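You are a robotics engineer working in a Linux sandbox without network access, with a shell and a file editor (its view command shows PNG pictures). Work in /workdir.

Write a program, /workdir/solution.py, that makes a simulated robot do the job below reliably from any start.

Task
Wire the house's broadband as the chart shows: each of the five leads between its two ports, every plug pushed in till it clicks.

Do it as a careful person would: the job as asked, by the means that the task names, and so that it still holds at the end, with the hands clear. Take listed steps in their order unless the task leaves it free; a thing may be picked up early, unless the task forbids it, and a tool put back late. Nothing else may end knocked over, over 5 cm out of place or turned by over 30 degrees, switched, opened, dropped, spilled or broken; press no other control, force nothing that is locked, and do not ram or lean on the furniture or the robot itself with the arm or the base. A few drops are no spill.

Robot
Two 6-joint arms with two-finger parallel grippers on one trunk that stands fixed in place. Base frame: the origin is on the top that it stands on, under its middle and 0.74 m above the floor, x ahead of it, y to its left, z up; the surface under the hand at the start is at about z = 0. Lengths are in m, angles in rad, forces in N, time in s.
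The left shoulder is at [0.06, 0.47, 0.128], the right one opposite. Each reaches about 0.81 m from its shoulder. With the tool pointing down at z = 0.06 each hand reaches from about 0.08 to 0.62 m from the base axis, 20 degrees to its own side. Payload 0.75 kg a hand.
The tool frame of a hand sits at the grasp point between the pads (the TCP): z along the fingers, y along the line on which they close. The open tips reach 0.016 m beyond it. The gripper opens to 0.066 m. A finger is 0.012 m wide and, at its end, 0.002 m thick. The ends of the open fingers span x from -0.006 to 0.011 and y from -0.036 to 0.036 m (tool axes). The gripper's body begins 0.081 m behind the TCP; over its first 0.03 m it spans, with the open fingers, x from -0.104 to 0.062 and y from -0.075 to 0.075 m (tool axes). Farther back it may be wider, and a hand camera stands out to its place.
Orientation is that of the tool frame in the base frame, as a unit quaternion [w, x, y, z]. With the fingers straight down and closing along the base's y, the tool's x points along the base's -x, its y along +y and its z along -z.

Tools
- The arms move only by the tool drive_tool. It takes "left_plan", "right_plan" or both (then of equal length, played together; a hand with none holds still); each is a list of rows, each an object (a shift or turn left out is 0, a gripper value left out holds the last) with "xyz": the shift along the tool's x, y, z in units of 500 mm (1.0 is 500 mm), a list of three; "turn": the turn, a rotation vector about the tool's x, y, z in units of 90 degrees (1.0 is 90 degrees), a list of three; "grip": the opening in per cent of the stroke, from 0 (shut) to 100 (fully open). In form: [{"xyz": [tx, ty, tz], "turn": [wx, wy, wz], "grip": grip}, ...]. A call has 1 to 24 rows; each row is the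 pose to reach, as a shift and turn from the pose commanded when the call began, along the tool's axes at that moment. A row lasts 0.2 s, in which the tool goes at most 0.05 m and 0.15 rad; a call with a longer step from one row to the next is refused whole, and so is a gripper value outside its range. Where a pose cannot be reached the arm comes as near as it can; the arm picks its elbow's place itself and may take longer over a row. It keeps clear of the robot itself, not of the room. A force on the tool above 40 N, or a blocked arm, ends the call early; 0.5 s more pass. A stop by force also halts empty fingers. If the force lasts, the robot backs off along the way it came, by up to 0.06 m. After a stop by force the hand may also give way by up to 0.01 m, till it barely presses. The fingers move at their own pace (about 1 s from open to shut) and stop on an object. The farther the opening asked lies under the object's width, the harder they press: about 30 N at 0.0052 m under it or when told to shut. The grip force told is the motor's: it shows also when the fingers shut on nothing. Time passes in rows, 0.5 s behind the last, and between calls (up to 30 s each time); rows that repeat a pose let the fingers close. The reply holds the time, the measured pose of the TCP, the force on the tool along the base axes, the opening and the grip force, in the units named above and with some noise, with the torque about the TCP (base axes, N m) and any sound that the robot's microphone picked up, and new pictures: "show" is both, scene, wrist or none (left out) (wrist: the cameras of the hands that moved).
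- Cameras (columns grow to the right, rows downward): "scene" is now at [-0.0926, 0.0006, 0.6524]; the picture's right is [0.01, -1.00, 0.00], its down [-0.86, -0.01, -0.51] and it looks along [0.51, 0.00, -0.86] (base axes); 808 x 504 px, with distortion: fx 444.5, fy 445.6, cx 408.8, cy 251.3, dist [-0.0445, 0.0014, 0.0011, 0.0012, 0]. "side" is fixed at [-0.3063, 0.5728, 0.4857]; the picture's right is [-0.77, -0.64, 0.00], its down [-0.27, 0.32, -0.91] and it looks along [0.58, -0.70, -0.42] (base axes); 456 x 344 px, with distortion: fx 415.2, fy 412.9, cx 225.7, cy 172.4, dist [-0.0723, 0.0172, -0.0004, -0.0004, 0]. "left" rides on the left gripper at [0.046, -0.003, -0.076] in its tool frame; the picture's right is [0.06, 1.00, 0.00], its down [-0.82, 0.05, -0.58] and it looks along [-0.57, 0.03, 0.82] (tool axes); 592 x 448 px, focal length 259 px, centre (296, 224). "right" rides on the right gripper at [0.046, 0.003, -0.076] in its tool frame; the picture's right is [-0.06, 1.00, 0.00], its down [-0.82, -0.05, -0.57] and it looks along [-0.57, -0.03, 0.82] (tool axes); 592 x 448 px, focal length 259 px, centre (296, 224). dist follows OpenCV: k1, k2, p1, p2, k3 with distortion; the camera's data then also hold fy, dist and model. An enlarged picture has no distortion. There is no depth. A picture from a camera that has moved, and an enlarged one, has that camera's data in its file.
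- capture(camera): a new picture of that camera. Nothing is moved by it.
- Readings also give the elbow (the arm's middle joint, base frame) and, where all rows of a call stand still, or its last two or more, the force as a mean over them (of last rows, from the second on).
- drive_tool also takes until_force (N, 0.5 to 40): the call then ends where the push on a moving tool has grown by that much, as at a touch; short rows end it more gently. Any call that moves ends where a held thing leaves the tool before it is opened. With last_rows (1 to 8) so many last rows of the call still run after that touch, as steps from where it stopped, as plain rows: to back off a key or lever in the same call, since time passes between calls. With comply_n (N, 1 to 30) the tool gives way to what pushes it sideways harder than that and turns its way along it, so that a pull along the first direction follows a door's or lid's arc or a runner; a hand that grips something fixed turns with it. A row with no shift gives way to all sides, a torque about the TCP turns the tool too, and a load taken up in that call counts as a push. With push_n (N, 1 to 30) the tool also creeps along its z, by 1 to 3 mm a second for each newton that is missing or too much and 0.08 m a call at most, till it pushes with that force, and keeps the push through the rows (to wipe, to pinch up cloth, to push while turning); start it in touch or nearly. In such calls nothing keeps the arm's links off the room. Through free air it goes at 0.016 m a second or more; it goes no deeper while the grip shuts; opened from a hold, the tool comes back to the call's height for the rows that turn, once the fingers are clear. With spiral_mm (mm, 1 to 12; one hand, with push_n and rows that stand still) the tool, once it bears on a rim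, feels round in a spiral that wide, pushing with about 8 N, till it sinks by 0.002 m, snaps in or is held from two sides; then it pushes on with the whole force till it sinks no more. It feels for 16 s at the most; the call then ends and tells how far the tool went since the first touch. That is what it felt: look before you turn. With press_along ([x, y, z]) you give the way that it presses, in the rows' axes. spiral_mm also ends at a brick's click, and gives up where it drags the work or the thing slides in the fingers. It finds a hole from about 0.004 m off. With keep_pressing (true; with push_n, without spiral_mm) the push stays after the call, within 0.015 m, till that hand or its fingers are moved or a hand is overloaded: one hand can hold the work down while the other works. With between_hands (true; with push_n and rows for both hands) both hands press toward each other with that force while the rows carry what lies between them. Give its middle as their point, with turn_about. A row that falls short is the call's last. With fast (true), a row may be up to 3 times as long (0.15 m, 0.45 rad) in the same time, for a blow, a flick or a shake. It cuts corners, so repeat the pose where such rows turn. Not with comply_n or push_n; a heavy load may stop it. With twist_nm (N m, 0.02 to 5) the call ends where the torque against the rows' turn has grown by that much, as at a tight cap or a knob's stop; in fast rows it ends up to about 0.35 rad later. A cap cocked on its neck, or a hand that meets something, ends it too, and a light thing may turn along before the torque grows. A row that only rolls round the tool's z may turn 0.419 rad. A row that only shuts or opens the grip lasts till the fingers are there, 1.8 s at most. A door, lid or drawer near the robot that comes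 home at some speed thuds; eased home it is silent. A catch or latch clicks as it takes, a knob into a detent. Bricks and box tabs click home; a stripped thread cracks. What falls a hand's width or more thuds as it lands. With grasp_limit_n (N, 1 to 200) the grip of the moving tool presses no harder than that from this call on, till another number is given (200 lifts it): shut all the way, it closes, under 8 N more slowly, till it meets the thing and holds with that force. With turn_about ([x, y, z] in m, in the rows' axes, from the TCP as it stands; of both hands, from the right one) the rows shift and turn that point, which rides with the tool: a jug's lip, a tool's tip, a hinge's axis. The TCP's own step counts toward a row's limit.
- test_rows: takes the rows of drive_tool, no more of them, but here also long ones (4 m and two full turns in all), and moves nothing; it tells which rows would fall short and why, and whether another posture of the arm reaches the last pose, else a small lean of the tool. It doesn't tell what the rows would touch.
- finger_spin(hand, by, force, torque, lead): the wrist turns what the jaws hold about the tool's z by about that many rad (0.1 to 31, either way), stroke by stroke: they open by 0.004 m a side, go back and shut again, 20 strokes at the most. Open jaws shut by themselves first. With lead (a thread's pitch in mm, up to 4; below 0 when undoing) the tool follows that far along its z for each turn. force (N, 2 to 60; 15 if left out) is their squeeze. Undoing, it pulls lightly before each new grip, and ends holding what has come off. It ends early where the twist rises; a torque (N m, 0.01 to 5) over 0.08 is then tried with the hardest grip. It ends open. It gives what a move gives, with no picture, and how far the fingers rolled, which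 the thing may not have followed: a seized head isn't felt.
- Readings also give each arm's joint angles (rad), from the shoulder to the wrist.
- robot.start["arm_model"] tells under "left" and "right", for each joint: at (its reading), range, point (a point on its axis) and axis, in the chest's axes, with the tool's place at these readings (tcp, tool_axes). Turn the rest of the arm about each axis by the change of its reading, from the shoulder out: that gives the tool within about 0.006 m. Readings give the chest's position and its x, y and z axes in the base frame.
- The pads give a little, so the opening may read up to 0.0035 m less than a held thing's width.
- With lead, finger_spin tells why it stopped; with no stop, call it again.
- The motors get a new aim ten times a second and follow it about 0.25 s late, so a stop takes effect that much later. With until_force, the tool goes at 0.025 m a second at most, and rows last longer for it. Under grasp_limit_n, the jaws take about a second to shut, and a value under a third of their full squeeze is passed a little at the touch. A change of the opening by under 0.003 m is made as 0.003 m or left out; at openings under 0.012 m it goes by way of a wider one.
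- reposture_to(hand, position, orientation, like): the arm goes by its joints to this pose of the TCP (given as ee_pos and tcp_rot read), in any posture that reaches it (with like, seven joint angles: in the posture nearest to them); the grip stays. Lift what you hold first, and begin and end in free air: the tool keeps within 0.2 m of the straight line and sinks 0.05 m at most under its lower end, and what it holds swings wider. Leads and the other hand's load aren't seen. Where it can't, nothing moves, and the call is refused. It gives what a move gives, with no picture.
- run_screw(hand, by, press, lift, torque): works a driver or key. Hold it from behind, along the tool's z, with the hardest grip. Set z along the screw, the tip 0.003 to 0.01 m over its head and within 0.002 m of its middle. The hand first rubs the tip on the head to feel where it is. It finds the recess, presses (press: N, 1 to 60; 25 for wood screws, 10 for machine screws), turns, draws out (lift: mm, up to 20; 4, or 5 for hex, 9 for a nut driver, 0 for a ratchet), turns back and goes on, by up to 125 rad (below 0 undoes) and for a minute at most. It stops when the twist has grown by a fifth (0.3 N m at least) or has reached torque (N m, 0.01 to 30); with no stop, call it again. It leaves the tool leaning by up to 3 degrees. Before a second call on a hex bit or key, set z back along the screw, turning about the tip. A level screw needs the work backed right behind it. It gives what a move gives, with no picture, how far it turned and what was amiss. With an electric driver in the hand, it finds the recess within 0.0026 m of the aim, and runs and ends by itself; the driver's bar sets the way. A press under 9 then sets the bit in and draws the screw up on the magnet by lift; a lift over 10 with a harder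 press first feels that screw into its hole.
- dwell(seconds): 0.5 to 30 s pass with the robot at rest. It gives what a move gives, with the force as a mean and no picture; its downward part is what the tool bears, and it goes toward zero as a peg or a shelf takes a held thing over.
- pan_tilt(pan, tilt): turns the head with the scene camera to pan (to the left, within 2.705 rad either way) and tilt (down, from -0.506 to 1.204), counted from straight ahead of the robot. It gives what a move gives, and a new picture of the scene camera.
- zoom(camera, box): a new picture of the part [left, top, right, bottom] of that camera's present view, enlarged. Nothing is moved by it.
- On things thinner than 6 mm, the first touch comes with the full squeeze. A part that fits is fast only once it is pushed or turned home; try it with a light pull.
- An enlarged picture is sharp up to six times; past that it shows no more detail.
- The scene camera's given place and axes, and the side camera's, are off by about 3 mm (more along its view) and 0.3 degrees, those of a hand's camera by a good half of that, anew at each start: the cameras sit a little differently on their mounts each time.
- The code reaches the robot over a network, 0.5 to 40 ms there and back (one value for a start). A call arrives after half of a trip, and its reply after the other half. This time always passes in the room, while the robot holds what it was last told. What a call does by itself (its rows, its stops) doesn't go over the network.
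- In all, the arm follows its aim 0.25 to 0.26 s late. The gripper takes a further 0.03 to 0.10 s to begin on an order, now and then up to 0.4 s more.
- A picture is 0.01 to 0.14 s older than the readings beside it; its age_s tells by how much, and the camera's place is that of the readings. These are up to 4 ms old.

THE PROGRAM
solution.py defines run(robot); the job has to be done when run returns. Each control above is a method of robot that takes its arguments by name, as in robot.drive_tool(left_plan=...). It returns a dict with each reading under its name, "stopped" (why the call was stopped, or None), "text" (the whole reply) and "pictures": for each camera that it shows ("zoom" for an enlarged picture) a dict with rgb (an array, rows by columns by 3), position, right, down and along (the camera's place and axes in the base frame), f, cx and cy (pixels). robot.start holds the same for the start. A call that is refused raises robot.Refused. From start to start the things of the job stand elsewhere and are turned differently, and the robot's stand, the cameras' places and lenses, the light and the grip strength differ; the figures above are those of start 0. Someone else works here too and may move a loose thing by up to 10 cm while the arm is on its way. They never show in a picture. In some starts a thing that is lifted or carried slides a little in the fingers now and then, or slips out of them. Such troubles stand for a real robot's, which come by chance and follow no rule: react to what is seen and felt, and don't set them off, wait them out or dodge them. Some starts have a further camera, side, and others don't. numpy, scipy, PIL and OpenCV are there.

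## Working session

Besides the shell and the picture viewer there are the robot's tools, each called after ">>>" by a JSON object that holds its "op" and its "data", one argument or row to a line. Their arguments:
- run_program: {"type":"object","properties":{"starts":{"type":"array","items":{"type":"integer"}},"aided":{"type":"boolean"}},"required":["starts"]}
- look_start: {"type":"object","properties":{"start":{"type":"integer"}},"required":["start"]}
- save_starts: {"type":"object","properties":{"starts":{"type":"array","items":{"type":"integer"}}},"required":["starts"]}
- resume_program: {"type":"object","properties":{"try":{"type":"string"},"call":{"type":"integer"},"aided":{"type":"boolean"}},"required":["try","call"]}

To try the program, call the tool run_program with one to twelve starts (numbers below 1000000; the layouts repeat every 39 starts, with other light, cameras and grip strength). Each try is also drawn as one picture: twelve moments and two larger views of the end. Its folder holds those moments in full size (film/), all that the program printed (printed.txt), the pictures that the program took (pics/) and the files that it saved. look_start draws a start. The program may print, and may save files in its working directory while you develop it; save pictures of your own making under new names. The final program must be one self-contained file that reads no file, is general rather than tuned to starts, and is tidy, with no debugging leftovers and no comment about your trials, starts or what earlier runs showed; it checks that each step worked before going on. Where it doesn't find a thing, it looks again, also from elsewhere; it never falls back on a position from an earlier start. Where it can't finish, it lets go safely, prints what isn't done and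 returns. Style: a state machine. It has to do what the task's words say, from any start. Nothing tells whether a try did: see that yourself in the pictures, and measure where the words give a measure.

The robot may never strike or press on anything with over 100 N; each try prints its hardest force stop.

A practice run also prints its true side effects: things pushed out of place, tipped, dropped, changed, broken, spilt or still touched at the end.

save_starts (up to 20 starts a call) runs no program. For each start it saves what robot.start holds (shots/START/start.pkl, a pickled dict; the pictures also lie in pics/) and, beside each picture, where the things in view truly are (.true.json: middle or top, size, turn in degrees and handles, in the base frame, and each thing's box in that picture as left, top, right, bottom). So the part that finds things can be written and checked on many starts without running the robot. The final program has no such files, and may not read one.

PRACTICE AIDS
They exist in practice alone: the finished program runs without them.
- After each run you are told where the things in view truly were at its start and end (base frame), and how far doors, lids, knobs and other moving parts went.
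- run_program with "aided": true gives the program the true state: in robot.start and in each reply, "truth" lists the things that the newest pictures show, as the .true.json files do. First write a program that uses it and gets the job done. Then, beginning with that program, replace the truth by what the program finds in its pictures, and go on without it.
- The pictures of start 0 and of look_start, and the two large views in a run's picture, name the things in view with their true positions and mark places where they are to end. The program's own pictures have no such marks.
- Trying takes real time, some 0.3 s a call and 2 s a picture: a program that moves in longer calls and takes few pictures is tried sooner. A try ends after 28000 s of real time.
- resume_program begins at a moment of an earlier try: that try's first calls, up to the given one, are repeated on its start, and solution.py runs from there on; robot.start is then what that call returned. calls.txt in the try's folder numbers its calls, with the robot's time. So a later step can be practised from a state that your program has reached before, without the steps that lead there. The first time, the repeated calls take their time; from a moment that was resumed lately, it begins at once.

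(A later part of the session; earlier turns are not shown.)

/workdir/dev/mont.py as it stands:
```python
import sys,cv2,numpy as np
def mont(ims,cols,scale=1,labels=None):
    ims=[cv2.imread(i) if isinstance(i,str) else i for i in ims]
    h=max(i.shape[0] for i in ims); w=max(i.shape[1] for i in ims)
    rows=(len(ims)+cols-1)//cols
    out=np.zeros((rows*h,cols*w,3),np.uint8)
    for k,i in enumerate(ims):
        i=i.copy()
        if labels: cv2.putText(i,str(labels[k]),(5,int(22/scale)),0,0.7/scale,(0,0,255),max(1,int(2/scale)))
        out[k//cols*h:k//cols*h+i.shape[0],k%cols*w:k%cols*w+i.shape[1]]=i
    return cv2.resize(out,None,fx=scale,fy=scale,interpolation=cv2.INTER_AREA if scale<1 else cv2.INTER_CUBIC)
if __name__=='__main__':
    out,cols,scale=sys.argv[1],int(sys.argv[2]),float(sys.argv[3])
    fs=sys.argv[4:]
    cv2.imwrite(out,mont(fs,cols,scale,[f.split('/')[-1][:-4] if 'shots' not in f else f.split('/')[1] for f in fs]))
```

```bash
cd /workdir && head -150 runs/013_start0/log.txt | cut -c1-260
```

```text
0.0 state clear_view 
7.2 state find_board 
   7.2 board [0.43 0.01 0.05] 0.00669 
7.2 state read_chart 
   7.2 chart [0.81 0.79 0.86 0.91 0.89 0.88 0.8  0.81 0.9  0.81] [0.81 0.73 0.11 0.23 0.2  0.16 0.18 0.12 0.24 0.25] 
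7.2 state calibrate 
   7.2 fingers left 1 [-1.3 -0.7 1.5 -0.0 -0.0 0.0] s001
   12.7 calibrated left [-7.0 1.5 1.9 -0.0 0.0 -4.4] s002
   17.9 fingers right 1 [0.1 -0.0 0.7 -0.0 -0.0 0.0] s003
   20.2 calibrated right [-5.4 0.9 -0.4 -0.1 0.8 -0.1] s004
24.2 state survey 
   24.2 survey grey>LINE l 5.1 | grey>WAN l 5.7 | blue>LAN 3 r 5.5 | blue>ROOM 1 r 12.1 | gree>LAN 1 l 5.2 | gree>ROOM 2 r 7.2 | yell>LAN 4 r 6.5 | yell>ROOM 3 r 6.1 | red>LAN 2 l 5.1 | red>ROOM 4 r 6.1 s005
24.2 step grey LINE left False 
24.2 state hover 
   31.0 plug 0.967 True 0.993 [0.1 0.4 2.8 -0.1 0.7 0.5] s006
31.0 state descend 
      33.2 nudge [0.0 16.0 0.0 -1.1 0.0 0.0] [-0.0 0.0 -0.0 0.0 -0.0 -0.0] [4.8 9.0 2.6 -19.4 0.0 16.8] [0.1 14.6 3.2 6.6 -5.5 -5.0] [4.6 9.7 0.2 -26.6 5.9 20.8] [0.6 -0.8 -0.0 -0.7 0.0 0.1]
   33.2 plug 0.975 True 0.868 [-0.3 0.2 0.3 -0.3 0.5 0.0] s007
      34.3 nudge [0.0 17.5 0.0 -9.5 -5.2 1.4] [-0.0 0.0 -0.0 0.0 -10.9 0.0] [4.6 9.7 0.2 -26.6 5.9 20.8] [2.1 18.8 0.3 -17.1 -10.3 8.4] [2.8 8.7 -1.3 -15.9 2.7 12.6] [0.8 0.3 -0.2 -0.0 0.4 -0.3]
      35.3 nudge [0.0 12.5 0.0 0.0 -3.4 0.0] [-0.0 0.0 -0.0 0.0 0.0 -0.0] [2.8 8.7 -1.3 -15.9 2.7 12.6] [1.2 13.9 -0.4 -2.3 -4.0 5.7] [1.1 7.4 0.3 -16.4 -0.8 8.1] [-0.2 -0.4 -0.3 -0.1 1.1 -0.1]
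   35.3 down [-0.2 -0.4 -0.3 -0.1 1.1 -0.1] [0.4 0.3 2.6] 
35.3 state grasp 
   36.2 width 0.0129 
36.2 state lift 
   38.0 held True 0.975 [0.8 0.1 -0.5 0.2 -1.0 -0.1] [0.6 0.1 -0.0 0.2 -1.0 -0.1] s008
38.0 state carry 
      41.6 nudge [-9.4 19.0 -12.3 -8.9 0.0 0.0] [-2.1 0.0 -5.1 0.0 -0.0 -0.0] [-0.4 13.8 -4.9 -12.6 5.0 9.2] [-6.4 20.6 -7.3 -12.0 0.5 6.4] [-5.1 12.5 -14.7 -9.5 4.1 3.3] [-2.5 1.0 -1.9 0.0 0.0 0.1]
   41.6 held True 0.973 [0.1 -0.0 -0.1 -0.1 -0.3 -0.1] [0.7 0.0 -0.1 0.1 -1.3 -0.2] s009
   41.6 sight 62 1 [0.8 0.4 1.0 -0.0 0.0 0.0] [-21.9 1.3 -3.1 -0.0 -0.2 0.0] s010
41.6 state line_up 
      42.9 nudge [-15.1 12.3 -26.9 0.0 0.0 -10.5] [0.0 0.0 0.0 0.0 -0.0 -7.3] [-5.1 12.5 -14.7 -9.5 4.1 3.3] [-16.6 11.2 -25.3 -1.4 1.6 -14.1] [-4.0 13.5 -17.2 -6.6 3.0 -2.2] [-0.7 1.5 -0.2 -0.2 -0.8 0.2]
      43.8 nudge [0.0 0.0 -2.6 8.4 0.0 -7.9] [0.0 -0.0 0.0 7.9 -0.0 0.0] [-4.0 13.5 -17.2 -6.6 3.0 -2.2] [-1.8 1.2 -7.7 16.9 3.5 -14.8] [-2.5 12.1 -11.4 -8.0 -1.1 5.4] [-1.0 -0.9 0.6 -0.6 -0.3 0.0]
      44.8 nudge [-4.6 0.0 0.0 8.2 0.0 -7.9] [-1.5 -0.0 0.0 0.0 -0.0 0.0] [-2.5 12.1 -11.4 -8.0 -1.1 5.4] [-5.4 2.1 -0.4 5.1 -0.1 -0.2] [-2.5 10.4 -12.0 -8.0 0.1 1.9] [-0.4 0.6 -0.7 -0.8 0.1 0.4]
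   44.8 held True 0.973 [0.1 0.0 -0.1 -0.0 0.1 0.0] [0.8 0.0 -0.2 0.1 -1.2 -0.2] s011
   44.8 sight 44 1 [-0.0 0.2 0.0 -0.0 -0.0 -0.0] [-11.3 0.9 -0.8 -0.8 0.1 0.4] s012
      45.9 nudge [-6.7 0.0 0.0 0.0 -16.7 -9.6] [0.0 -0.0 0.0 -0.0 -5.1 0.0] [-2.5 10.4 -12.0 -8.0 0.1 1.9] [-5.2 1.6 -0.8 3.9 -14.6 -11.0] [-4.1 8.9 -10.0 -8.9 -7.6 0.2] [-1.0 -0.5 -0.2 -1.3 -0.3 0.1]
      46.8 nudge [-9.5 0.0 0.0 6.4 -11.8 -12.3] [0.0 -0.0 -0.0 0.9 0.0 0.0] [-4.1 8.9 -10.0 -8.9 -7.6 0.2] [-12.2 0.5 -0.7 9.9 -17.6 -16.6] [-2.3 7.9 -8.7 -11.3 -3.1 3.0] [0.1 -0.7 0.2 -2.1 -0.5 -0.1]
   46.8 held True 0.965 [-0.4 -0.0 0.3 -0.0 0.2 0.1] [0.4 0.0 0.1 0.1 -1.0 -0.1] s013
   46.8 sight 29 1 [0.0 0.1 0.0 -0.0 0.0 -0.0] [-4.3 -0.6 0.4 -2.1 -0.3 0.0] s014
46.8 state enter 
      48.0 nudge [-7.3 0.0 0.0 12.1 -4.5 -15.2] [0.0 -0.0 -0.0 0.0 0.0 0.0] [-2.3 7.9 -8.7 -11.3 -3.1 3.0] [-3.4 0.2 0.4 1.4 -1.1 -3.4] [-5.8 7.4 -9.6 -0.0 -5.5 -8.4] [-0.5 0.5 0.0 -2.1 -0.3 0.0]
      48.9 nudge [0.0 0.0 0.0 0.0 0.0 -19.4] [0.0 -0.0 -0.0 -0.0 0.0 0.0] [-5.8 7.4 -9.6 -0.0 -5.5 -8.4] [-3.6 0.0 -0.2 6.0 -6.3 -24.0] [-2.7 7.4 -9.2 -6.9 0.1 -4.8] [-0.7 -0.5 0.1 -2.2 -0.3 -0.9]
      49.9 nudge [0.0 0.0 0.0 0.0 0.0 19.7] [-0.0 -0.0 -0.0 -0.0 -0.0 8.4] [-2.7 7.4 -9.2 -6.9 0.1 -4.8] [-0.2 -0.2 -0.1 4.0 -6.6 18.4] [-2.3 7.7 -8.9 -10.1 6.2 4.5] [-0.8 -1.4 0.6 -3.0 -0.4 0.1]
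      50.8 nudge [0.0 0.0 0.0 -2.1 7.8 -8.3] [-0.0 -0.0 -0.0 -0.1 0.0 -8.9] [-2.3 7.7 -8.9 -10.1 6.2 4.5] [-1.2 -0.4 0.7 -2.2 8.3 -13.8] [-1.0 8.5 -10.3 -10.8 6.4 2.8] [-1.4 0.6 0.1 -2.3 -0.2 -0.6]
      51.7 nudge [0.0 0.0 0.0 0.0 0.0 -21.0] [-0.0 -0.0 -0.0 0.0 -0.0 0.0] [-1.0 8.5 -10.3 -10.8 6.4 2.8] [-0.2 1.5 -0.1 -6.8 2.8 -10.9] [-0.6 7.6 -10.0 -4.2 3.8 -7.4] [-0.8 1.5 -0.1 -1.7 -0.3 -1.3]
   51.7 before [-2.0 1.5 -0.1 -1.7 -0.3 -1.3] 
      52.7 nudge [0.0 0.0 0.0 0.0 -7.7 0.0] [-0.0 -0.0 -0.0 -0.0 -6.7 0.0] [-0.6 7.6 -10.0 -4.2 3.8 -7.4] [-0.1 0.2 -0.6 6.9 -13.0 -9.6] [-0.3 7.1 -8.8 -11.0 1.4 1.8] [-2.1 -1.6 0.5 -2.3 -0.6 -1.8]
   52.7 enter [-1.1 -1.6 0.5 -2.3 -0.6 -1.8] [-1.2  0.6  0.4] 
      53.6 nudge [-17.3 0.0 0.0 26.6 -14.2 -10.4] [-5.5 -0.0 -0.0 10.6 0.0 -9.2] [-0.3 7.1 -8.8 -11.0 1.4 1.8] [-14.7 -1.3 0.5 27.8 -13.3 -9.7] [-7.7 7.8 -9.7 -1.4 1.8 -7.4] [-1.3 -0.6 0.2 -3.7 -0.2 -0.8]
   53.6 enter [1.7 -0.6 0.2 -3.7 -0.2 -0.8] [-2.6  0.5  0.1] 
      54.6 nudge [-11.7 0.0 0.0 17.9 -11.3 -16.7] [0.0 -0.0 -0.0 0.0 0.0 0.0] [-7.7 7.8 -9.7 -1.4 1.8 -7.4] [-9.6 1.3 -0.1 20.7 -4.8 -21.7] [-11.4 7.1 -9.4 -4.0 -4.8 -3.8] [-2.8 -0.5 -0.6 -4.3 0.3 -0.9]
   54.6 enter [2.2 -0.5 -0.6 -4.3 0.3 -0.9] [-6.4  3.2  7.8] 
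   55.5 try 3 [2.2 -0.4 -0.7 -4.3 0.4 -0.8] [-6.2  2.6  8. ] 
   56.7 try 6 [2.3 -0.6 -0.7 -4.7 0.7 -0.9] [-9.7  1.2  4.6] 
   56.7 held True 0.858 [0.2 0.1 -0.1 -0.0 -0.0 0.2] [0.6 0.1 0.0 0.0 -1.0 0.1] s015
   56.7 sight 16 1 [0.1 0.2 0.1 -0.0 0.0 -0.0] [2.4 -0.3 -0.9 -4.8 0.7 -0.7] s016
   59.1 held True 0.938 [0.3 0.0 -0.2 0.0 -0.7 -0.1] [0.9 0.1 -0.2 0.1 -1.8 0.0] s017
   59.1 sight 55 1 [-0.3 0.0 -0.2 -0.0 -0.0 0.0] [-14.6 -2.6 -1.4 -0.3 -0.4 -0.1] s018
59.1 state line_up 
      60.2 nudge [0.0 0.0 0.0 -26.3 0.0 15.5] [-0.0 -0.0 -0.0 0.0 -0.0 0.0] [2.1 -8.9 9.4 -12.7 1.4 9.0] [-0.3 -0.2 6.5 -27.1 -4.3 18.6] [2.8 -8.6 3.4 -12.8 4.9 6.5] [-1.1 0.9 -1.5 0.3 -1.2 0.1]
      61.1 nudge [6.8 0.0 0.0 -19.8 0.0 9.4] [0.0 -0.0 -0.0 0.0 -0.0 0.0] [2.8 -8.6 3.4 -12.8 4.9 6.5] [7.1 -0.6 1.1 -22.9 0.6 15.5] [2.4 -7.3 1.1 -9.8 5.8 0.8] [-0.6 0.5 -0.2 0.8 -2.0 -0.1]
   61.1 held True 0.938 [-0.3 -0.0 0.2 0.0 0.1 0.0] [0.7 0.1 0.0 0.1 -1.7 0.1] s019
   61.1 sight 37 1 [0.2 -0.1 0.2 0.0 0.0 0.0] [-12.0 0.5 -0.3 0.8 -1.9 -0.1] s020
      62.2 nudge [0.0 0.0 0.0 -2.6 0.0 -19.1] [-0.0 -0.0 -0.0 0.0 -0.0 -6.4] [2.4 -7.3 1.1 -9.8 5.8 0.8] [-0.2 1.0 -1.0 -0.4 1.2 -25.8] [1.9 -7.2 0.7 -10.9 5.3 2.4] [-5.0 0.0 -0.3 1.4 -2.0 -1.6]
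      63.4 nudge [-22.3 0.0 0.0 20.7 -34.2 -1.1] [-4.4 -0.0 -0.0 12.0 -10.3 0.0] [1.9 -7.2 0.7 -10.9 5.3 2.4] [-21.0 0.0 2.0 27.0 -42.0 0.0] [-4.3 -7.7 0.5 -3.1 0.2 -3.7] [-1.3 -1.6 -0.1 -1.3 -2.2 -0.1]
   63.4 held True 0.973 [-0.2 -0.0 0.2 0.1 0.1 0.1] [0.5 0.1 0.2 0.2 -1.6 0.2] s021
   63.4 sight 29 1 [-0.0 -0.0 -0.0 0.0 -0.0 0.0] [-5.5 -1.6 0.1 -1.2 -2.1 -0.0] s022
63.4 state enter 
      64.5 nudge [-5.1 0.0 0.0 1.9 0.0 -7.6] [0.0 -0.0 -0.0 0.0 0.0 0.0] [-4.3 -7.7 0.5 -3.1 0.2 -3.7] [-3.2 -0.7 -0.1 1.3 0.4 -6.7] [-4.5 -7.8 1.2 -5.4 0.2 -1.6] [-0.4 -0.4 0.1 -1.2 -2.0 -0.2]
      65.5 nudge [0.0 0.0 0.0 0.0 0.0 16.3] [0.0 -0.0 -0.0 -0.0 0.0 4.4] [-4.5 -7.8 1.2 -5.4 0.2 -1.6] [-2.1 -0.1 -0.1 4.2 -0.1 9.7] [-2.3 -7.6 1.5 -9.7 0.3 9.7] [-1.3 0.1 -0.0 -1.6 -1.9 0.6]
      66.4 nudge [0.0 0.0 0.0 0.0 0.0 -7.7] [-0.0 -0.0 -0.0 -0.0 -0.0 -7.9] [-2.3 -7.6 1.5 -9.7 0.3 9.7] [-0.0 0.0 0.1 3.4 -0.2 -11.2] [-2.2 -7.7 1.3 -13.5 0.8 6.6] [-1.9 -0.4 -0.3 -1.5 -1.8 0.0]
      67.3 nudge [0.0 0.0 0.0 -5.9 0.0 -1.3] [-0.0 -0.0 -0.0 0.0 -0.0 0.0] [-2.2 -7.7 1.3 -13.5 0.8 6.6] [-1.2 -0.4 0.6 -6.7 -2.4 1.6] [-1.8 -6.9 0.1 -11.0 3.7 2.1] [-0.3 0.2 0.3 -1.3 -2.1 -0.1]
      68.3 nudge [0.0 0.0 0.0 0.0 0.0 -6.7] [-0.0 -0.0 -0.0 0.0 -0.0 0.0] [-1.8 -6.9 0.1 -11.0 3.7 2.1] [0.1 0.5 0.5 -4.9 0.1 -3.4] [-2.1 -8.0 0.0 -6.1 3.4 -1.8] [-1.1 0.5 0.1 -1.1 -2.2 -0.4]
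   68.3 before [-3.1 0.5 0.1 -1.1 -2.2 -0.4] 
      69.2 nudge [-13.9 0.0 0.0 20.7 -20.5 -15.9] [-2.4 -0.0 -0.0 1.8 -3.1 0.0] [-2.1 -8.0 0.0 -6.1 3.4 -1.8] [-16.4 -1.1 0.2 22.0 -20.4 -15.0] [-1.6 -7.8 -0.3 -6.8 -0.6 -1.7] [0.0 1.2 -0.1 -2.4 -2.1 0.1]
   69.2 enter [1.0 1.2 -0.1 -2.4 -2.1 0.1] [ 2.6 -2.7 -0.8] 
      70.2 nudge [-5.7 0.0 0.0 11.2 -11.7 -15.7] [0.0 -0.0 -0.0 0.0 0.0 0.0] [-1.6 -7.8 -0.3 -6.8 -0.6 -1.7] [-5.2 -0.3 1.8 9.8 -12.4 -19.0] [-2.5 -7.3 -3.9 -5.4 3.5 -0.8] [-0.9 -0.1 -0.6 -3.0 -2.2 -0.4]
   70.2 enter [2.1 -0.1 -0.6 -3.0 -2.2 -0.4] [ 2.6 -3.4 -2.2] 
      71.1 nudge [-5.1 0.0 0.0 0.0 -9.1 -7.4] [0.0 -0.0 -0.0 -0.0 0.0 0.0] [-2.5 -7.3 -3.9 -5.4 3.5 -0.8] [-0.1 0.5 0.3 3.5 -1.7 -1.3] [-6.8 -8.2 -2.4 -8.2 -7.1 -5.4] [-2.8 -0.1 -0.7 -3.0 -2.0 -0.4]
   71.1 enter [2.2 -0.1 -0.7 -3.0 -2.0 -0.4] [-2.4 -0.8 -0.3] 
   72.3 try 3 [2.2 -0.1 -0.8 -3.1 -1.9 -0.7] [-7.4  1.9  5.4] 
   73.4 try 6 [2.2 -0.2 -0.8 -3.3 -1.7 -0.6] [-10.5  -0.4   6.4] 
   73.4 held True 0.858 [-0.0 0.0 -0.1 0.2 1.2 0.0] [0.4 0.1 0.1 0.3 -0.4 0.2] s023
   73.4 sight 14 1 [0.0 0.0 -0.0 -0.0 0.0 0.0] [2.2 -0.1 -1.1 -3.2 -0.5 -0.6] s024
   75.8 held True 0.92 [0.4 0.0 -0.2 -0.0 -1.4 -0.1] [0.9 0.1 -0.1 0.3 -1.8 0.1] s025
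   75.8 sight 56 1 [-0.1 -0.2 -0.0 0.0 -0.0 0.0] [-15.2 -1.3 -4.4 -0.1 -0.9 -0.1] s026
75.8 state line_up 
      77.0 nudge [0.0 -7.2 0.0 -20.3 0.0 8.3] [-0.0 0.0 -0.0 0.0 -0.0 0.0] [2.9 -12.1 3.8 -10.0 4.8 6.5] [-0.1 -5.7 0.5 -18.9 2.1 10.1] [3.0 -12.9 2.9 -11.6 2.6 4.7] [-1.9 0.6 -0.9 0.2 -1.7 -0.0]
      77.9 nudge [0.0 0.0 0.0 -6.9 -6.1 3.4] [-0.0 0.0 -0.0 0.0 -7.6 0.0] [3.0 -12.9 2.9 -11.6 2.6 4.7] [0.1 -1.7 1.9 -8.9 -10.9 0.6] [2.9 -11.6 1.2 -9.6 1.7 6.8] [0.2 -0.9 0.4 -0.1 -2.4 -0.4]
      78.8 nudge [0.0 0.0 0.0 0.0 4.5 2.5] [-0.0 -0.0 -0.0 0.0 6.6 0.0] [2.9 -11.6 1.2 -9.6 1.7 6.8] [0.1 -1.1 1.3 0.2 1.4 0.9] [2.6 -11.4 0.6 -10.0 10.1 7.6] [-0.3 -0.3 0.1 -0.0 -2.3 -0.3]
   78.8 held True 0.955 [-0.3 -0.0 0.2 -0.0 0.0 0.1] [0.5 0.1 0.1 0.3 -1.8 0.2] s027
   78.8 sight 34 1 [-0.2 0.3 -0.1 -0.0 -0.0 -0.0] [-11.6 -0.0 0.5 -0.0 -2.3 -0.2] s028
      80.0 nudge [-16.0 0.0 0.0 23.7 -19.9 -16.7] [-5.1 -0.0 -0.0 11.1 -7.5 -11.2] [2.6 -11.4 0.6 -10.0 10.1 7.6] [-18.8 -0.5 0.6 32.3 -15.5 -23.7] [0.2 -10.4 -0.6 -6.7 -1.3 3.2] [-1.7 1.3 -0.4 -1.3 -1.6 0.3]
      80.9 nudge [-10.2 0.0 0.0 12.0 -20.3 -17.2] [0.0 -0.0 -0.0 0.0 0.0 0.0] [0.2 -10.4 -0.6 -6.7 -1.3 3.2] [-7.5 0.1 -0.3 6.5 -16.1 -8.5] [-2.1 -10.5 0.1 -1.7 -5.4 -3.9] [-1.3 0.3 0.3 -2.1 -1.9 0.1]
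   80.9 held True 0.929 [-0.1 0.0 0.1 0.0 0.0 -0.0] [0.5 0.1 0.2 0.3 -1.8 0.1] s029
   80.9 sight 28 1 [0.1 -0.0 0.1 0.0 0.0 0.0] [-5.5 0.3 0.3 -2.1 -1.9 0.1] s030
80.9 state enter 
      82.0 nudge [-6.8 0.0 0.0 13.9 -7.8 -16.8] [0.0 -0.0 -0.0 0.0 0.0 0.0] [-2.1 -10.5 0.1 -1.7 -5.4 -3.9] [-9.3 -0.2 0.4 20.5 -12.2 -26.2] [0.6 -10.0 -0.7 -7.8 -0.9 5.8] [0.0 -0.3 -0.0 -2.9 -1.6 -0.3]
      82.9 nudge [0.0 0.0 0.0 0.0 0.0 10.4] [0.0 -0.0 -0.0 -0.0 0.0 3.6] [0.6 -10.0 -0.7 -7.8 -0.9 5.8] [-0.1 0.4 -0.6 -2.4 -3.2 13.3] [0.9 -10.8 0.6 -7.0 1.6 7.2] [-0.8 -0.6 0.2 -3.2 -1.7 0.3]
      83.9 nudge [-3.6 0.0 0.0 4.3 0.0 -20.3] [-0.3 -0.0 -0.0 0.0 -0.0 -2.5] [0.9 -10.8 0.6 -7.0 1.6 7.2] [-1.4 -0.1 0.3 5.6 -0.3 -14.8] [-2.2 -10.5 -0.1 -7.0 2.2 -2.1] [-1.8 -0.8 -0.0 -3.1 -1.6 -0.3]
      84.8 nudge [-2.9 0.0 0.0 0.0 0.0 -10.8] [0.0 -0.0 -0.0 -0.0 -0.0 0.0] [-2.2 -10.5 -0.1 -7.0 2.2 -2.1] [-5.1 -0.4 0.5 7.7 0.8 -21.8] [0.0 -9.7 -1.0 -15.4 2.6 9.7] [-1.1 0.1 -0.3 -3.0 -1.4 -0.9]
      85.8 nudge [0.0 0.0 0.0 -4.1 0.0 -14.6] [0.0 -0.0 -0.0 0.0 -0.0 0.0] [0.0 -9.7 -1.0 -15.4 2.6 9.7] [0.4 0.2 -0.5 -7.3 -0.5 -10.0] [-0.8 -10.2 -0.0 -12.0 1.6 4.0] [-0.8 0.2 0.1 -2.5 -1.7 -1.7]
   85.8 before [-2.4 0.2 0.1 -2.5 -1.7 -1.7] 
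      86.7 nudge [-12.7 0.0 0.0 22.9 -16.5 -7.6] [0.0 -0.0 -0.0 5.9 -2.5 0.0] [-0.8 -10.2 -0.0 -12.0 1.6 4.0] [-8.7 -0.4 0.8 18.6 -9.6 -0.6] [-5.1 -9.3 -1.6 -1.5 -7.1 -3.3] [-2.3 0.4 -0.2 -3.6 -1.4 -0.8]
   86.7 enter [-1.3 0.4 -0.2 -3.6 -1.4 -0.8] [ 1.8 -1.4 -0.8] 
      87.7 nudge [-13.2 0.0 0.0 21.0 -18.6 -18.7] [0.0 -0.0 -0.0 0.0 0.0 0.0] [-5.1 -9.3 -1.6 -1.5 -7.1 -3.3] [-10.4 0.4 0.0 21.6 -19.0 -13.8] [-7.5 -10.0 -1.6 -2.7 -6.7 -7.5] [-1.5 -0.9 -0.2 -4.9 -1.3 -0.5]
   87.7 enter [1.5 -0.9 -0.2 -4.9 -1.3 -0.5] [-1.2 -0.6  1.1] 
      88.6 nudge [-9.5 0.0 0.0 9.2 -9.1 -17.5] [0.0 -0.0 -0.0 0.0 0.0 0.0] [-7.5 -10.0 -1.6 -2.7 -6.7 -7.5] [-7.2 0.1 0.3 20.4 -3.1 -21.0] [-9.6 -10.2 -0.2 -13.3 -14.5 -4.9] [-3.0 -0.6 -0.5 -5.3 -0.9 -0.6]
   88.6 enter [2.0 -0.6 -0.5 -5.3 -0.9 -0.6] [-3.6  0.3  2.7] 
   89.5 try 3 [2.0 -0.6 -0.5 -5.6 -0.8 -0.7] [-7.2  3.1  5.6] 
   90.7 try 6 [2.0 -0.6 -0.5 -5.8 -0.5 -0.5] [-9.7  2.1  1.9] 
   90.7 held True 0.929 [-0.1 -0.0 0.1 0.0 -0.2 0.1] [0.4 0.1 0.3 0.3 -1.9 0.2] s031
   90.7 sight 17 1 [0.3 0.2 0.2 -0.0 0.0 -0.0] [1.7 -0.4 -0.7 -5.8 -0.6 -0.4] s032
   93.2 held True 0.947 [0.4 0.0 -0.4 -0.0 -0.0 -0.0] [0.8 0.1 -0.0 0.3 -2.0 0.1] s033
   93.2 sight 64 1 [-0.1 -0.3 -0.2 0.0 -0.0 0.0] [-18.9 0.6 -1.8 -0.3 0.3 0.1] s034
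93.2 state line_up 
      94.3 nudge [-8.9 10.1 -18.4 -7.7 0.0 -4.6] [-0.8 2.2 0.0 0.0 -0.0 -0.8] [-1.7 5.8 -13.5 -5.8 7.0 -3.2] [-4.4 12.7 -20.9 -8.4 3.0 -3.9] [-6.6 5.7 -11.1 -4.8 5.1 -3.8] [-1.3 -1.4 -0.3 -0.2 -0.3 -0.1]
      95.2 nudge [0.0 0.0 0.0 -9.1 3.4 4.6] [0.0 -0.0 0.0 0.0 0.0 7.9] [-6.6 5.7 -11.1 -4.8 5.1 -3.8] [-1.6 -0.9 1.1 -5.9 -0.6 5.3] [-4.4 7.5 -13.3 -8.0 9.5 3.2] [-0.2 0.2 0.2 -0.1 -0.6 0.1]
   95.2 held True 0.964 [-0.1 0.0 0.0 -0.0 0.0 -0.0] [0.7 0.1 0.0 0.3 -1.9 0.1] s035
   95.2 sight 36 1 [-0.1 -0.1 -0.1 0.0 -0.0 0.0] [-11.3 0.0 0.4 -0.1 -0.6 0.1] s036
      96.3 nudge [0.0 8.7 -8.0 -17.9 0.0 6.5] [-0.0 0.0 0.0 0.0 -0.0 0.0] [-4.4 7.5 -13.3 -8.0 9.5 3.2] [-3.3 7.6 -7.7 -14.8 3.2 10.2] [-1.8 8.1 -12.9 -13.4 6.2 -0.7] [-0.7 1.1 -0.1 0.3 -0.9 0.5]
      97.2 nudge [0.0 7.9 -9.4 -11.0 0.0 0.0] [-0.0 0.0 0.0 0.0 -0.0 -0.0] [-1.8 8.1 -12.9 -13.4 6.2 -0.7] [0.4 5.2 -5.9 -12.3 3.1 2.0] [-2.6 10.5 -16.5 -10.7 2.0 -2.7] [-1.5 1.5 -0.1 0.9 -1.3 0.2]
   97.2 held True 0.973 [-0.3 -0.0 0.2 -0.0 0.1 0.0] [0.5 0.1 0.2 0.2 -1.9 0.1] s037
   97.2 sight 38 1 [0.0 0.4 0.0 -0.0 0.0 -0.0] [-5.8 1.9 0.1 0.9 -1.2 0.3] s038
97.2 state enter 
      98.4 nudge [0.0 6.0 -8.4 0.0 0.0 -3.6] [-0.0 0.0 0.0 0.0 -0.0 -3.5] [-2.6 10.5 -16.5 -10.7 2.0 -2.7] [-0.2 6.6 -9.5 -0.3 -2.0 -5.7] [-2.2 10.3 -16.0 -11.0 5.9 -3.3] [0.8 -0.7 0.3 0.7 -1.4 -0.1]
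      99.3 nudge [0.0 1.7 0.0 -8.9 0.0 0.0] [-0.0 0.0 0.0 0.0 -0.0 0.0] [-2.2 10.3 -16.0 -11.0 5.9 -3.3] [-0.2 1.0 -2.7 -11.5 -1.4 -0.9] [-1.8 10.1 -12.6 -8.0 5.6 -1.6] [0.8 -0.5 1.2 1.1 -1.9 -0.5]
      100.2 nudge [0.0 2.6 0.0 0.0 0.0 14.1] [-0.0 0.2 -0.0 0.0 -0.0 2.3] [-1.8 10.1 -12.6 -8.0 5.6 -1.6] [-2.2 5.9 -4.6 -0.3 4.3 10.3] [0.6 8.1 -8.3 -7.3 2.0 3.2] [1.2 0.6 0.2 1.1 -1.8 0.3]
      101.2 nudge [0.0 0.0 0.0 5.6 0.0 -7.0] [-0.0 -0.0 -0.0 9.4 -0.0 -5.3] [0.6 8.1 -8.3 -7.3 2.0 3.2] [-0.1 0.6 -0.4 5.3 0.0 -2.2] [0.2 7.9 -8.8 4.2 2.6 -9.7] [0.6 0.2 -0.2 0.9 -1.7 0.4]
   101.2 before [-0.6 0.2 -0.2 0.9 -1.7 0.4] 
      102.2 nudge [0.0 0.0 0.0 0.0 0.0 -9.0] [-0.0 -0.0 -0.0 -0.0 -0.0 0.0] [0.2 7.9 -8.8 4.2 2.6 -9.7] [0.2 -0.2 0.2 8.6 -1.6 -10.2] [0.5 7.3 -7.9 -6.1 3.1 -6.3] [-2.6 -1.0 -0.8 0.8 -1.3 0.0]
   102.2 enter [-1.6 -1.0 -0.8 0.8 -1.3 0.0] [-0.8  1.   0.7] 
      103.1 nudge [0.0 0.0 0.0 -15.7 0.0 -6.9] [-0.0 -0.0 -0.0 -0.8 -0.0 0.0] [0.5 7.3 -7.9 -6.1 3.1 -6.3] [-0.2 0.2 -0.2 -8.6 -0.4 -15.8] [1.9 7.6 -8.0 -16.5 4.1 6.8] [-3.3 -0.6 -0.3 1.3 -1.6 -1.2]
   103.1 enter [-0.3 -0.6 -0.3 1.3 -1.6 -1.2] [-3.4  2.3 -0.4] 
      104.0 nudge [0.0 4.6 0.0 -29.2 -12.9 27.0] [-0.0 0.5 -0.0 0.0 -9.1 0.8] [1.9 7.6 -8.0 -16.5 4.1 6.8] [3.7 2.6 0.5 -22.1 -5.5 31.9] [-2.5 9.7 -8.5 -21.4 -12.1 0.4] [-3.1 -0.5 -0.0 1.4 -2.5 -0.4]
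   104.0 enter [1.9 -0.5 -0.0 1.4 -2.5 -0.4] [-8.2  6.6  4. ] 
   105.0 try 3 [2.7 0.3 -0.5 1.2 -2.5 -0.1] [-2.8 -0.5 -0.7] 
   106.1 try 6 [3.9 0.2 -0.5 1.0 -2.4 -0.1] [-4.3 -2.5 -2.3] 
   106.1 held True 0.73 [-1.6 -0.1 0.7 -0.1 6.7 0.3] [-1.2 0.0 0.9 0.1 4.8 0.4] s039
   106.1 sight 15 1 [0.1 0.1 0.1 -0.0 0.0 -0.0] [2.2 0.3 -1.4 0.9 4.3 0.3] s040
107.4 trouble enter the plug did not go into LINE 
107.4 state recover 
111.7 state let_go 
118.7 state survey 
   118.7 survey grey>WAN l 5.6 | blue>LAN 3 r 5.5 | blue>ROOM 1 r 12.0 | gree>LAN 1 l 5.2 | gree>ROOM 2 r 7.2 | yell>LAN 4 r 6.5 | yell>ROOM 3 r 6.1 | red>LAN 2 l 5.1 | red>ROOM 4 r 6.1 s041
118.7 step red LAN 2 left False 
118.7 state hover 
   127.1 plug 0.958 True 0.958 [-0.7 0.6 -0.9 0.1 -0.2 -1.1] s042
127.1 state descend 
      129.8 nudge [0.0 6.9 -3.5 7.6 0.0 -5.1] [-0.0 0.3 -0.7 3.9 -0.0 0.0] [3.0 7.7 -9.3 0.1 9.6 -9.0] [0.2 1.6 -1.2 6.0 1.5 -5.0] [2.7 12.6 -11.1 5.6 6.6 -9.1] [0.1 0.5 2.5 -0.5 0.2 0.3]
```

```bash
cd /workdir && grep -v nudge runs/013_start0/log.txt | grep -E " plug |trouble|stopped|text|step" | head -60 | cut -c1-200; grep -E "stopped|text" runs/013_start6/log.txt | head -20 | cut -c1-250
```

```text
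24.2 step grey LINE left False 
   31.0 plug 0.967 True 0.993 [0.1 0.4 2.8 -0.1 0.7 0.5] s006
   33.2 plug 0.975 True 0.868 [-0.3 0.2 0.3 -0.3 0.5 0.0] s007
107.4 trouble enter the plug did not go into LINE 
118.7 step red LAN 2 left False 
   127.1 plug 0.958 True 0.958 [-0.7 0.6 -0.9 0.1 -0.2 -1.1] s042
   129.8 plug 0.942 True 0.908 [0.3 0.7 0.1 0.2 -0.7 0.1] s043
   207.1 stopped stopped in row 4 (left hand): the arm was blocked; the commanded pose is now the measured one 
208.1 trouble push_home the plug did not click into LAN 2 
   210.2 stopped stopped in row 4 (left hand): the force on the tool passed its limit at 40 N (the readings are from after the stop); the commanded pose is now the measured one 
219.9 step green LAN 1 left False 
   227.2 plug 0.898 True 0.867 [0.0 2.3 3.9 -0.1 1.9 -0.3] s076
   229.7 plug 0.389 False 0.484 [-7.4 2.1 8.9 2.0 0.3 4.2] s077
229.7 trouble descend the green plug is not where it was seen 
238.4 step grey WAN left False 
   245.1 plug 0.822 True 0.79 [-1.2 0.7 6.1 -0.7 3.2 -0.4] s079
   248.0 plug 0.395 False 0.33 [-11.4 -0.4 11.4 -0.9 0.7 -6.6] s080
248.0 trouble descend the grey plug is not where it was seen 
255.8 step blue ROOM 1 right False 
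   263.0 plug 0.95 True 0.889 [-1.2 1.6 -0.4 0.2 -0.2 -0.7] s082
   265.1 plug 0.949 True 0.965 [-0.7 0.0 0.7 0.3 -0.0 -0.1] s083
340.0 trouble enter the plug did not go into ROOM 1 
351.0 step blue LAN 3 right False 
   358.7 plug 0.969 True 0.882 [0.7 1.2 -1.0 -0.1 2.3 -1.5] s118
   362.9 plug 0.947 True 0.971 [-0.6 0.2 1.0 0.2 2.6 -0.1] s119
   439.0 stopped stopped in row 4 (right hand): the arm was blocked; the commanded pose is now the measured one 
440.0 trouble push_home the plug did not click into LAN 3 
452.2 step red ROOM 4 right False 
   459.4 plug 0.734 False 0.632 [-3.6 1.7 3.7 2.1 2.8 -0.6] s152
   461.5 plug 0.375 False 0.421 [-13.4 0.3 5.0 0.8 -0.6 3.4] s153
461.5 trouble descend the red plug is not where it was seen 
470.0 step yellow ROOM 3 right False 
   476.0 plug 0.764 False 0.642 [-6.2 4.9 3.9 0.2 4.0 1.7] s155
   478.1 plug 0.356 False 0.344 [-10.7 -0.8 2.9 -1.2 -1.0 -4.6] s156
478.1 trouble descend the yellow plug is not where it was seen 
485.8 step yellow LAN 4 right False 
   492.2 plug 0.734 False 0.663 [-5.6 4.9 4.0 0.6 4.1 1.5] s158
   494.3 plug 0.371 False 0.411 [-12.7 -2.1 4.2 0.7 -0.9 4.3] s159
494.3 trouble descend the yellow plug is not where it was seen 
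502.2 step red LAN 2 left False 
   510.0 plug 0.823 True 0.93 [0.0 0.2 4.2 -0.4 2.0 -1.5] s161
   515.0 plug 0.4 False 0.391 [-7.2 2.4 11.7 -0.9 -0.9 3.8] s162
515.0 trouble descend the red plug is not where it was seen 
524.3 step blue ROOM 1 right False 
   531.3 plug 0.738 False 0.6 [-2.3 2.2 2.5 -1.5 3.3 -3.3] s164
   533.4 plug 0.413 False 0.253 [-13.8 0.5 5.5 0.5 -0.3 -6.3] s165
533.4 trouble descend the blue plug is not where it was seen 
541.2 step green LAN 1 left False 
   548.7 plug 0.9 True 0.917 [0.0 2.1 3.9 -0.1 1.9 -0.3] s167
   552.9 plug 0.37 False 0.472 [-6.9 -2.5 8.7 -0.5 -0.3 -4.1] s168
552.9 trouble descend the green plug is not where it was seen 
561.1 step blue LAN 3 right False 
   568.8 plug 0.71 False 0.677 [-3.0 0.6 3.0 -0.6 3.1 0.0] s170
   572.1 plug 0.404 False 0.263 [-10.1 -0.2 2.4 0.1 -1.7 -1.7] s171
572.1 trouble descend the blue plug is not where it was seen 
580.5 step grey WAN left False 
   587.4 plug 0.968 True 0.979 [-4.2 -2.8 13.7 0.0 -5.6 -6.1] s173
   590.8 plug 0.626 False 0.409 [-12.9 3.8 12.4 1.9 -1.2 6.8] s174
590.8 trouble descend the grey plug is not where it was seen 
598.4 step grey LINE left False 
   209.9 text heard: thud 
   222.2 stopped stopped in row 5 (left hand): the force on the tool passed its limit at 42 N (the readings are from after the stop); the commanded pose is now the measured one 
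   224.7 stopped stopped in row 3 (left hand): the force on the tool passed its limit at 44 N (the readings are from after the stop); the commanded pose is now the measured one 
   242.8 stopped stopped in row 5 (left hand): the force on the tool passed its limit at 44 N (the readings are from after the stop); the commanded pose is now the measured one 
   244.4 stopped stopped in row 5 (left hand): the force on the tool passed its limit at 45 N (the readings are from after the stop); the commanded pose is now the measured one 
   561.7 stopped stopped in row 3 (left hand): the force on the tool passed its limit at 43 N (the readings are from after the stop); the commanded pose is now the measured one 
   618.0 stopped stopped in row 2 (right hand): the force on the tool passed its limit at 40 N (the readings are from after the stop); the commanded pose is now the measured one 
   621.5 stopped stopped in row 3 (right hand): the force on the tool passed its limit at 42 N (the readings are from after the stop); the commanded pose is now the measured one 
   676.2 stopped stopped in row 3 (left hand): the force on the tool passed its limit at 51 N (the readings are from after the stop); the commanded pose is now the measured one 
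   696.6 stopped stopped in row 3 (left hand): the force on the tool passed its limit at 46 N (the readings are from after the stop); the commanded pose is now the measured one 
   738.3 stopped stopped in row 5 (left hand): the force on the tool passed its limit at 42 N (the readings are from after the stop); the commanded pose is now the measured one 
   740.4 stopped stopped in row 2 (left hand): the force on the tool passed its limit at 47 N (the readings are from after the stop); the commanded pose is now the measured one 
   760.6 stopped stopped in row 4 (left hand): the force on the tool passed its limit at 48 N (the readings are from after the stop); the commanded pose is now the measured one 
   782.1 stopped stopped in row 2 (right hand): the force on the tool passed its limit at 41 N (the readings are from after the stop); the commanded pose is now the measured one 
   836.4 stopped stopped in row 3 (right hand): the force on the tool passed its limit at 43 N (the readings are from after the stop); the commanded pose is now the measured one 
   877.3 stopped stopped in row 2 (left hand): the force on the tool passed its limit at 43 N (the readings are from after the stop); the commanded pose is now the measured one 
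   896.9 stopped stopped in row 3 (left hand): the force on the tool passed its limit at 43 N (the readings are from after the stop); the commanded pose is now the measured one 
   913.6 stopped stopped in row 2 (right hand): the force on the tool passed its limit at 40 N (the readings are from after the stop); the commanded pose is now the measured one 
   937.1 stopped stopped in row 3 (left hand): the force on the tool passed its limit at 47 N (the readings are from after the stop); the commanded pose is now the measured one 
   956.7 stopped stopped in row 4 (left hand): the force on the tool passed its limit at 47 N (the readings are from after the stop); the commanded pose is now the measured one 
```

```bash
cd /workdir && sed -n '/^19[0-9].*push_home/,/^248/p;/^20[0-9].*state push_home/,/^248/p' runs/013_start0/log.txt | uniq | cut -c1-230 | head -50; cd runs/013_start0; python3 ../../dev/mont.py ../../dev/v/m.png 3 0.8 s016* s024* s076* s077* s152* s153*
```

```text
202.3 state push_home 
   204.6 push 9 [7.1 0.1 -0.8 -2.2 -1.8 -0.9] [-14.1   2.2  -1.5] False 
   206.0 push 12 [9.6 0.1 -0.6 -2.0 -1.7 -1.2] [-17.4  -2.    5.9] False 
   207.1 stopped stopped in row 4 (left hand): the arm was blocked; the commanded pose is now the measured one 
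   207.1 push 15 [11.9 0.1 -0.7 -1.9 -1.6 -1.7] [ 1.3  1.  -3.9] False 
208.1 trouble push_home the plug did not click into LAN 2 
208.1 state recover 
   210.2 stopped stopped in row 4 (left hand): the force on the tool passed its limit at 40 N (the readings are from after the stop); the commanded pose is now the measured one 
212.2 state let_go 
219.9 state survey 
   219.9 survey grey>LINE l 7.1 | grey>WAN l 5.4 | blue>LAN 3 r 5.7 | blue>ROOM 1 r 5.5 | gree>LAN 1 l 5.2 | gree>ROOM 2 r 9.1 | yell>LAN 4 r 6.5 | yell>ROOM 3 r 6.1 | red>LAN 2 l 7.0 | red>ROOM 4 r 6.0 s075
219.9 step green LAN 1 left False 
219.9 state hover 
   227.2 plug 0.898 True 0.867 [0.0 2.3 3.9 -0.1 1.9 -0.3] s076
227.2 state descend 
      229.7 nudge [33.8 0.0 17.6 8.0 10.9 0.0] [0.0 -0.0 0.0 0.0 0.0 -0.0] [35.9 -9.0 15.0 15.4 22.8 -3.7] [35.0 0.0 23.0 -8.0 5.0 16.0] [34.3 -8.6 8.9 33.3 29.1 -18.6] [-0.1 0.7 -1.2 0.2 -0.3 -0.4]
   229.7 plug 0.389 False 0.484 [-7.4 2.1 8.9 2.0 0.3 4.2] s077
229.7 trouble descend the green plug is not where it was seen 
229.7 state recover 
230.9 state let_go 
238.4 state survey 
   238.4 survey grey>LINE l 7.1 | grey>WAN l 5.4 | blue>LAN 3 r 5.7 | blue>ROOM 1 r 5.5 | gree>LAN 1 l 7.2 | gree>ROOM 2 r 9.1 | yell>LAN 4 r 6.5 | yell>ROOM 3 r 6.1 | red>LAN 2 l 7.0 | red>ROOM 4 r 6.0 s078
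238.4 step grey WAN left False 
238.4 state hover 
   245.1 plug 0.822 True 0.79 [-1.2 0.7 6.1 -0.7 3.2 -0.4] s079
245.1 state descend 
      248.0 nudge [27.4 0.0 20.1 0.0 0.0 0.0] [0.0 -0.0 0.0 -0.0 -0.0 0.0] [27.7 -7.0 9.0 32.8 20.7 -30.0] [21.8 0.9 14.9 7.1 -0.2 -14.1] [32.3 -6.5 12.4 23.1 19.7 -12.9] [1.3 0.8 0.3 -0.1 -0.4 -0.5]
   248.0 plug 0.395 False 0.33 [-11.4 -0.4 11.4 -0.9 0.7 -6.6] s080
248.0 trouble descend the grey plug is not where it was seen 
```

View /workdir/dev/v/m.png

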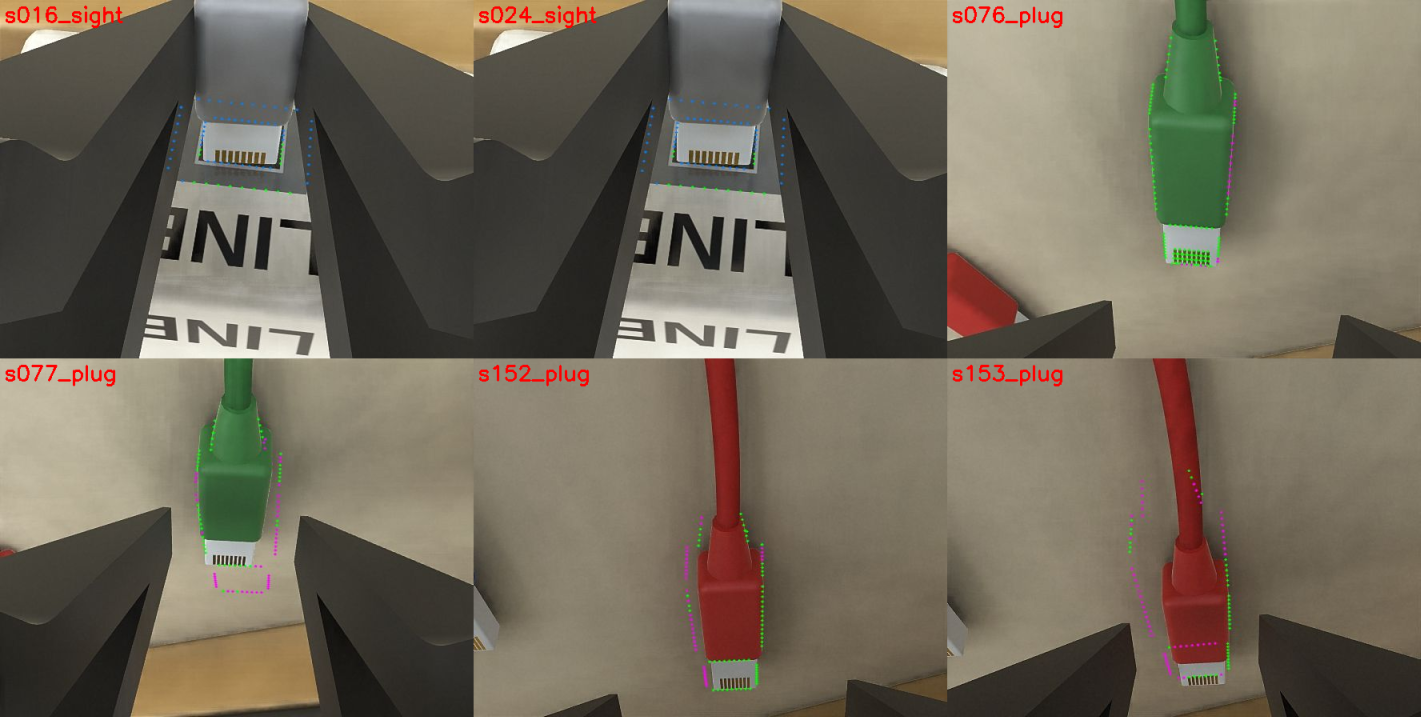

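```bash
cd /workdir && grep -E " sight " runs/013_start0/log.txt | sed -n '14,34p' | cut -c1-160; grep -n "" runs/013_start0/calls.txt | grep -E " 22[0-9]\.[0-9]" | cut -c1-150 | head; ls runs/013_start0/pics | head -20; ls runs/013_start0/pics | wc -l
```

```text
   95.2 sight 36 1 [-0.1 -0.1 -0.1 0.0 -0.0 0.0] [-11.3 0.0 0.4 -0.1 -0.6 0.1] s036
   97.2 sight 38 1 [0.0 0.4 0.0 -0.0 0.0 -0.0] [-5.8 1.9 0.1 0.9 -1.2 0.3] s038
   106.1 sight 15 1 [0.1 0.1 0.1 -0.0 0.0 -0.0] [2.2 0.3 -1.4 0.9 4.3 0.3] s040
   138.7 sight 48 1 [-1.5 -0.2 -0.4 0.0 -0.1 0.0] [-17.7 -0.7 -1.1 -0.2 -0.3 -0.4] s046
   141.0 sight 29 1 [0.0 -0.2 0.1 0.0 0.0 0.0] [-9.1 -0.6 -0.2 -1.9 -0.3 0.1] s048
   143.0 sight 30 1 [0.2 0.1 0.1 -0.0 0.0 -0.0] [-7.8 0.5 -0.2 -1.4 -0.1 -0.3] s050
   153.5 sight 13 1 [0.2 0.1 0.2 -0.0 0.0 -0.0] [2.5 0.1 -1.0 -2.8 1.6 -0.9] s052
   156.1 sight 33 1 [-0.3 -0.4 -0.2 0.0 -0.0 0.0] [-14.6 -1.6 1.5 -0.5 -1.0 0.0] s054
   159.1 sight 30 1 [-0.2 0.1 -0.1 -0.0 -0.0 -0.0] [-12.3 -0.9 0.9 -0.2 -2.1 -0.4] s056
   161.2 sight 13 1 [0.1 0.1 0.1 -0.0 0.0 -0.0] [-5.1 -1.1 2.0 -0.3 -4.8 -0.9] s058
   171.3 sight 18 1 [0.0 -0.1 0.1 0.0 -0.0 0.0] [0.4 -3.8 -0.3 -1.6 -6.0 -0.6] s060
   173.9 sight 62 1 [0.2 0.1 0.4 -0.0 0.0 -0.0] [-18.0 1.6 -7.3 0.5 0.0 0.2] s062
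   175.2 sight 34 1 [-0.0 0.2 0.4 -0.0 -0.0 -0.0] [-12.7 0.5 -0.2 0.0 -0.2 0.1] s064
   177.3 sight 15 0.536 [0.0 0.0 0.0 0.0 -0.0 0.0] [-3.1 -0.5 0.6 -2.1 0.4 0.3] s066
   187.5 sight 22 0.917 [0.2 -0.1 1.6 -0.0 -0.0 -0.0] [3.6 -0.1 -2.5 -2.7 3.2 -0.4] s068
   190.3 sight 57 1 [-2.7 -0.2 1.5 -0.0 -0.2 -0.0] [-14.0 -1.3 -5.7 0.2 -1.2 0.1] s070
   192.4 sight 25 0.446 [0.0 0.0 0.0 -0.0 -0.0 -0.0] [-12.5 -0.5 0.6 0.2 -2.1 0.1] s072
   194.6 sight 17 0.304 [0.0 0.0 0.0 0.0 -0.0 -0.0] [-4.1 0.6 -0.5 -0.8 -1.9 -0.2] s074
   274.1 sight 44 1 [-0.6 -0.5 0.5 0.0 -0.0 0.0] [-17.3 -1.3 -0.3 -0.2 -1.1 0.5] s086
   275.2 sight 31 1 [-0.2 0.1 -0.1 -0.0 -0.0 -0.0] [-11.7 -0.2 -0.1 1.7 -1.1 0.5] s088
   277.3 sight 26 1 [0.0 0.3 0.0 -0.0 0.0 -0.0] [-4.3 -0.0 0.2 2.9 -1.5 1.1] s090
221:221 220.0 s zoom
222:222 227.2 s drive_tool
223:223 227.2 s zoom
224:224 228.4 s drive_tool
225:225 229.7 s drive_tool
226:226 229.7 s zoom
000_left.json
000_left.png
000_right.json
000_right.png
000_scene.json
000_scene.png
000_side.json
000_side.png
006_scene.json
006_scene.png
007_zoom.json
007_zoom.png
008_zoom.json
008_zoom.png
009_zoom.json
009_zoom.png
011_zoom.json
011_zoom.png
015_zoom.json
015_zoom.png
512
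```

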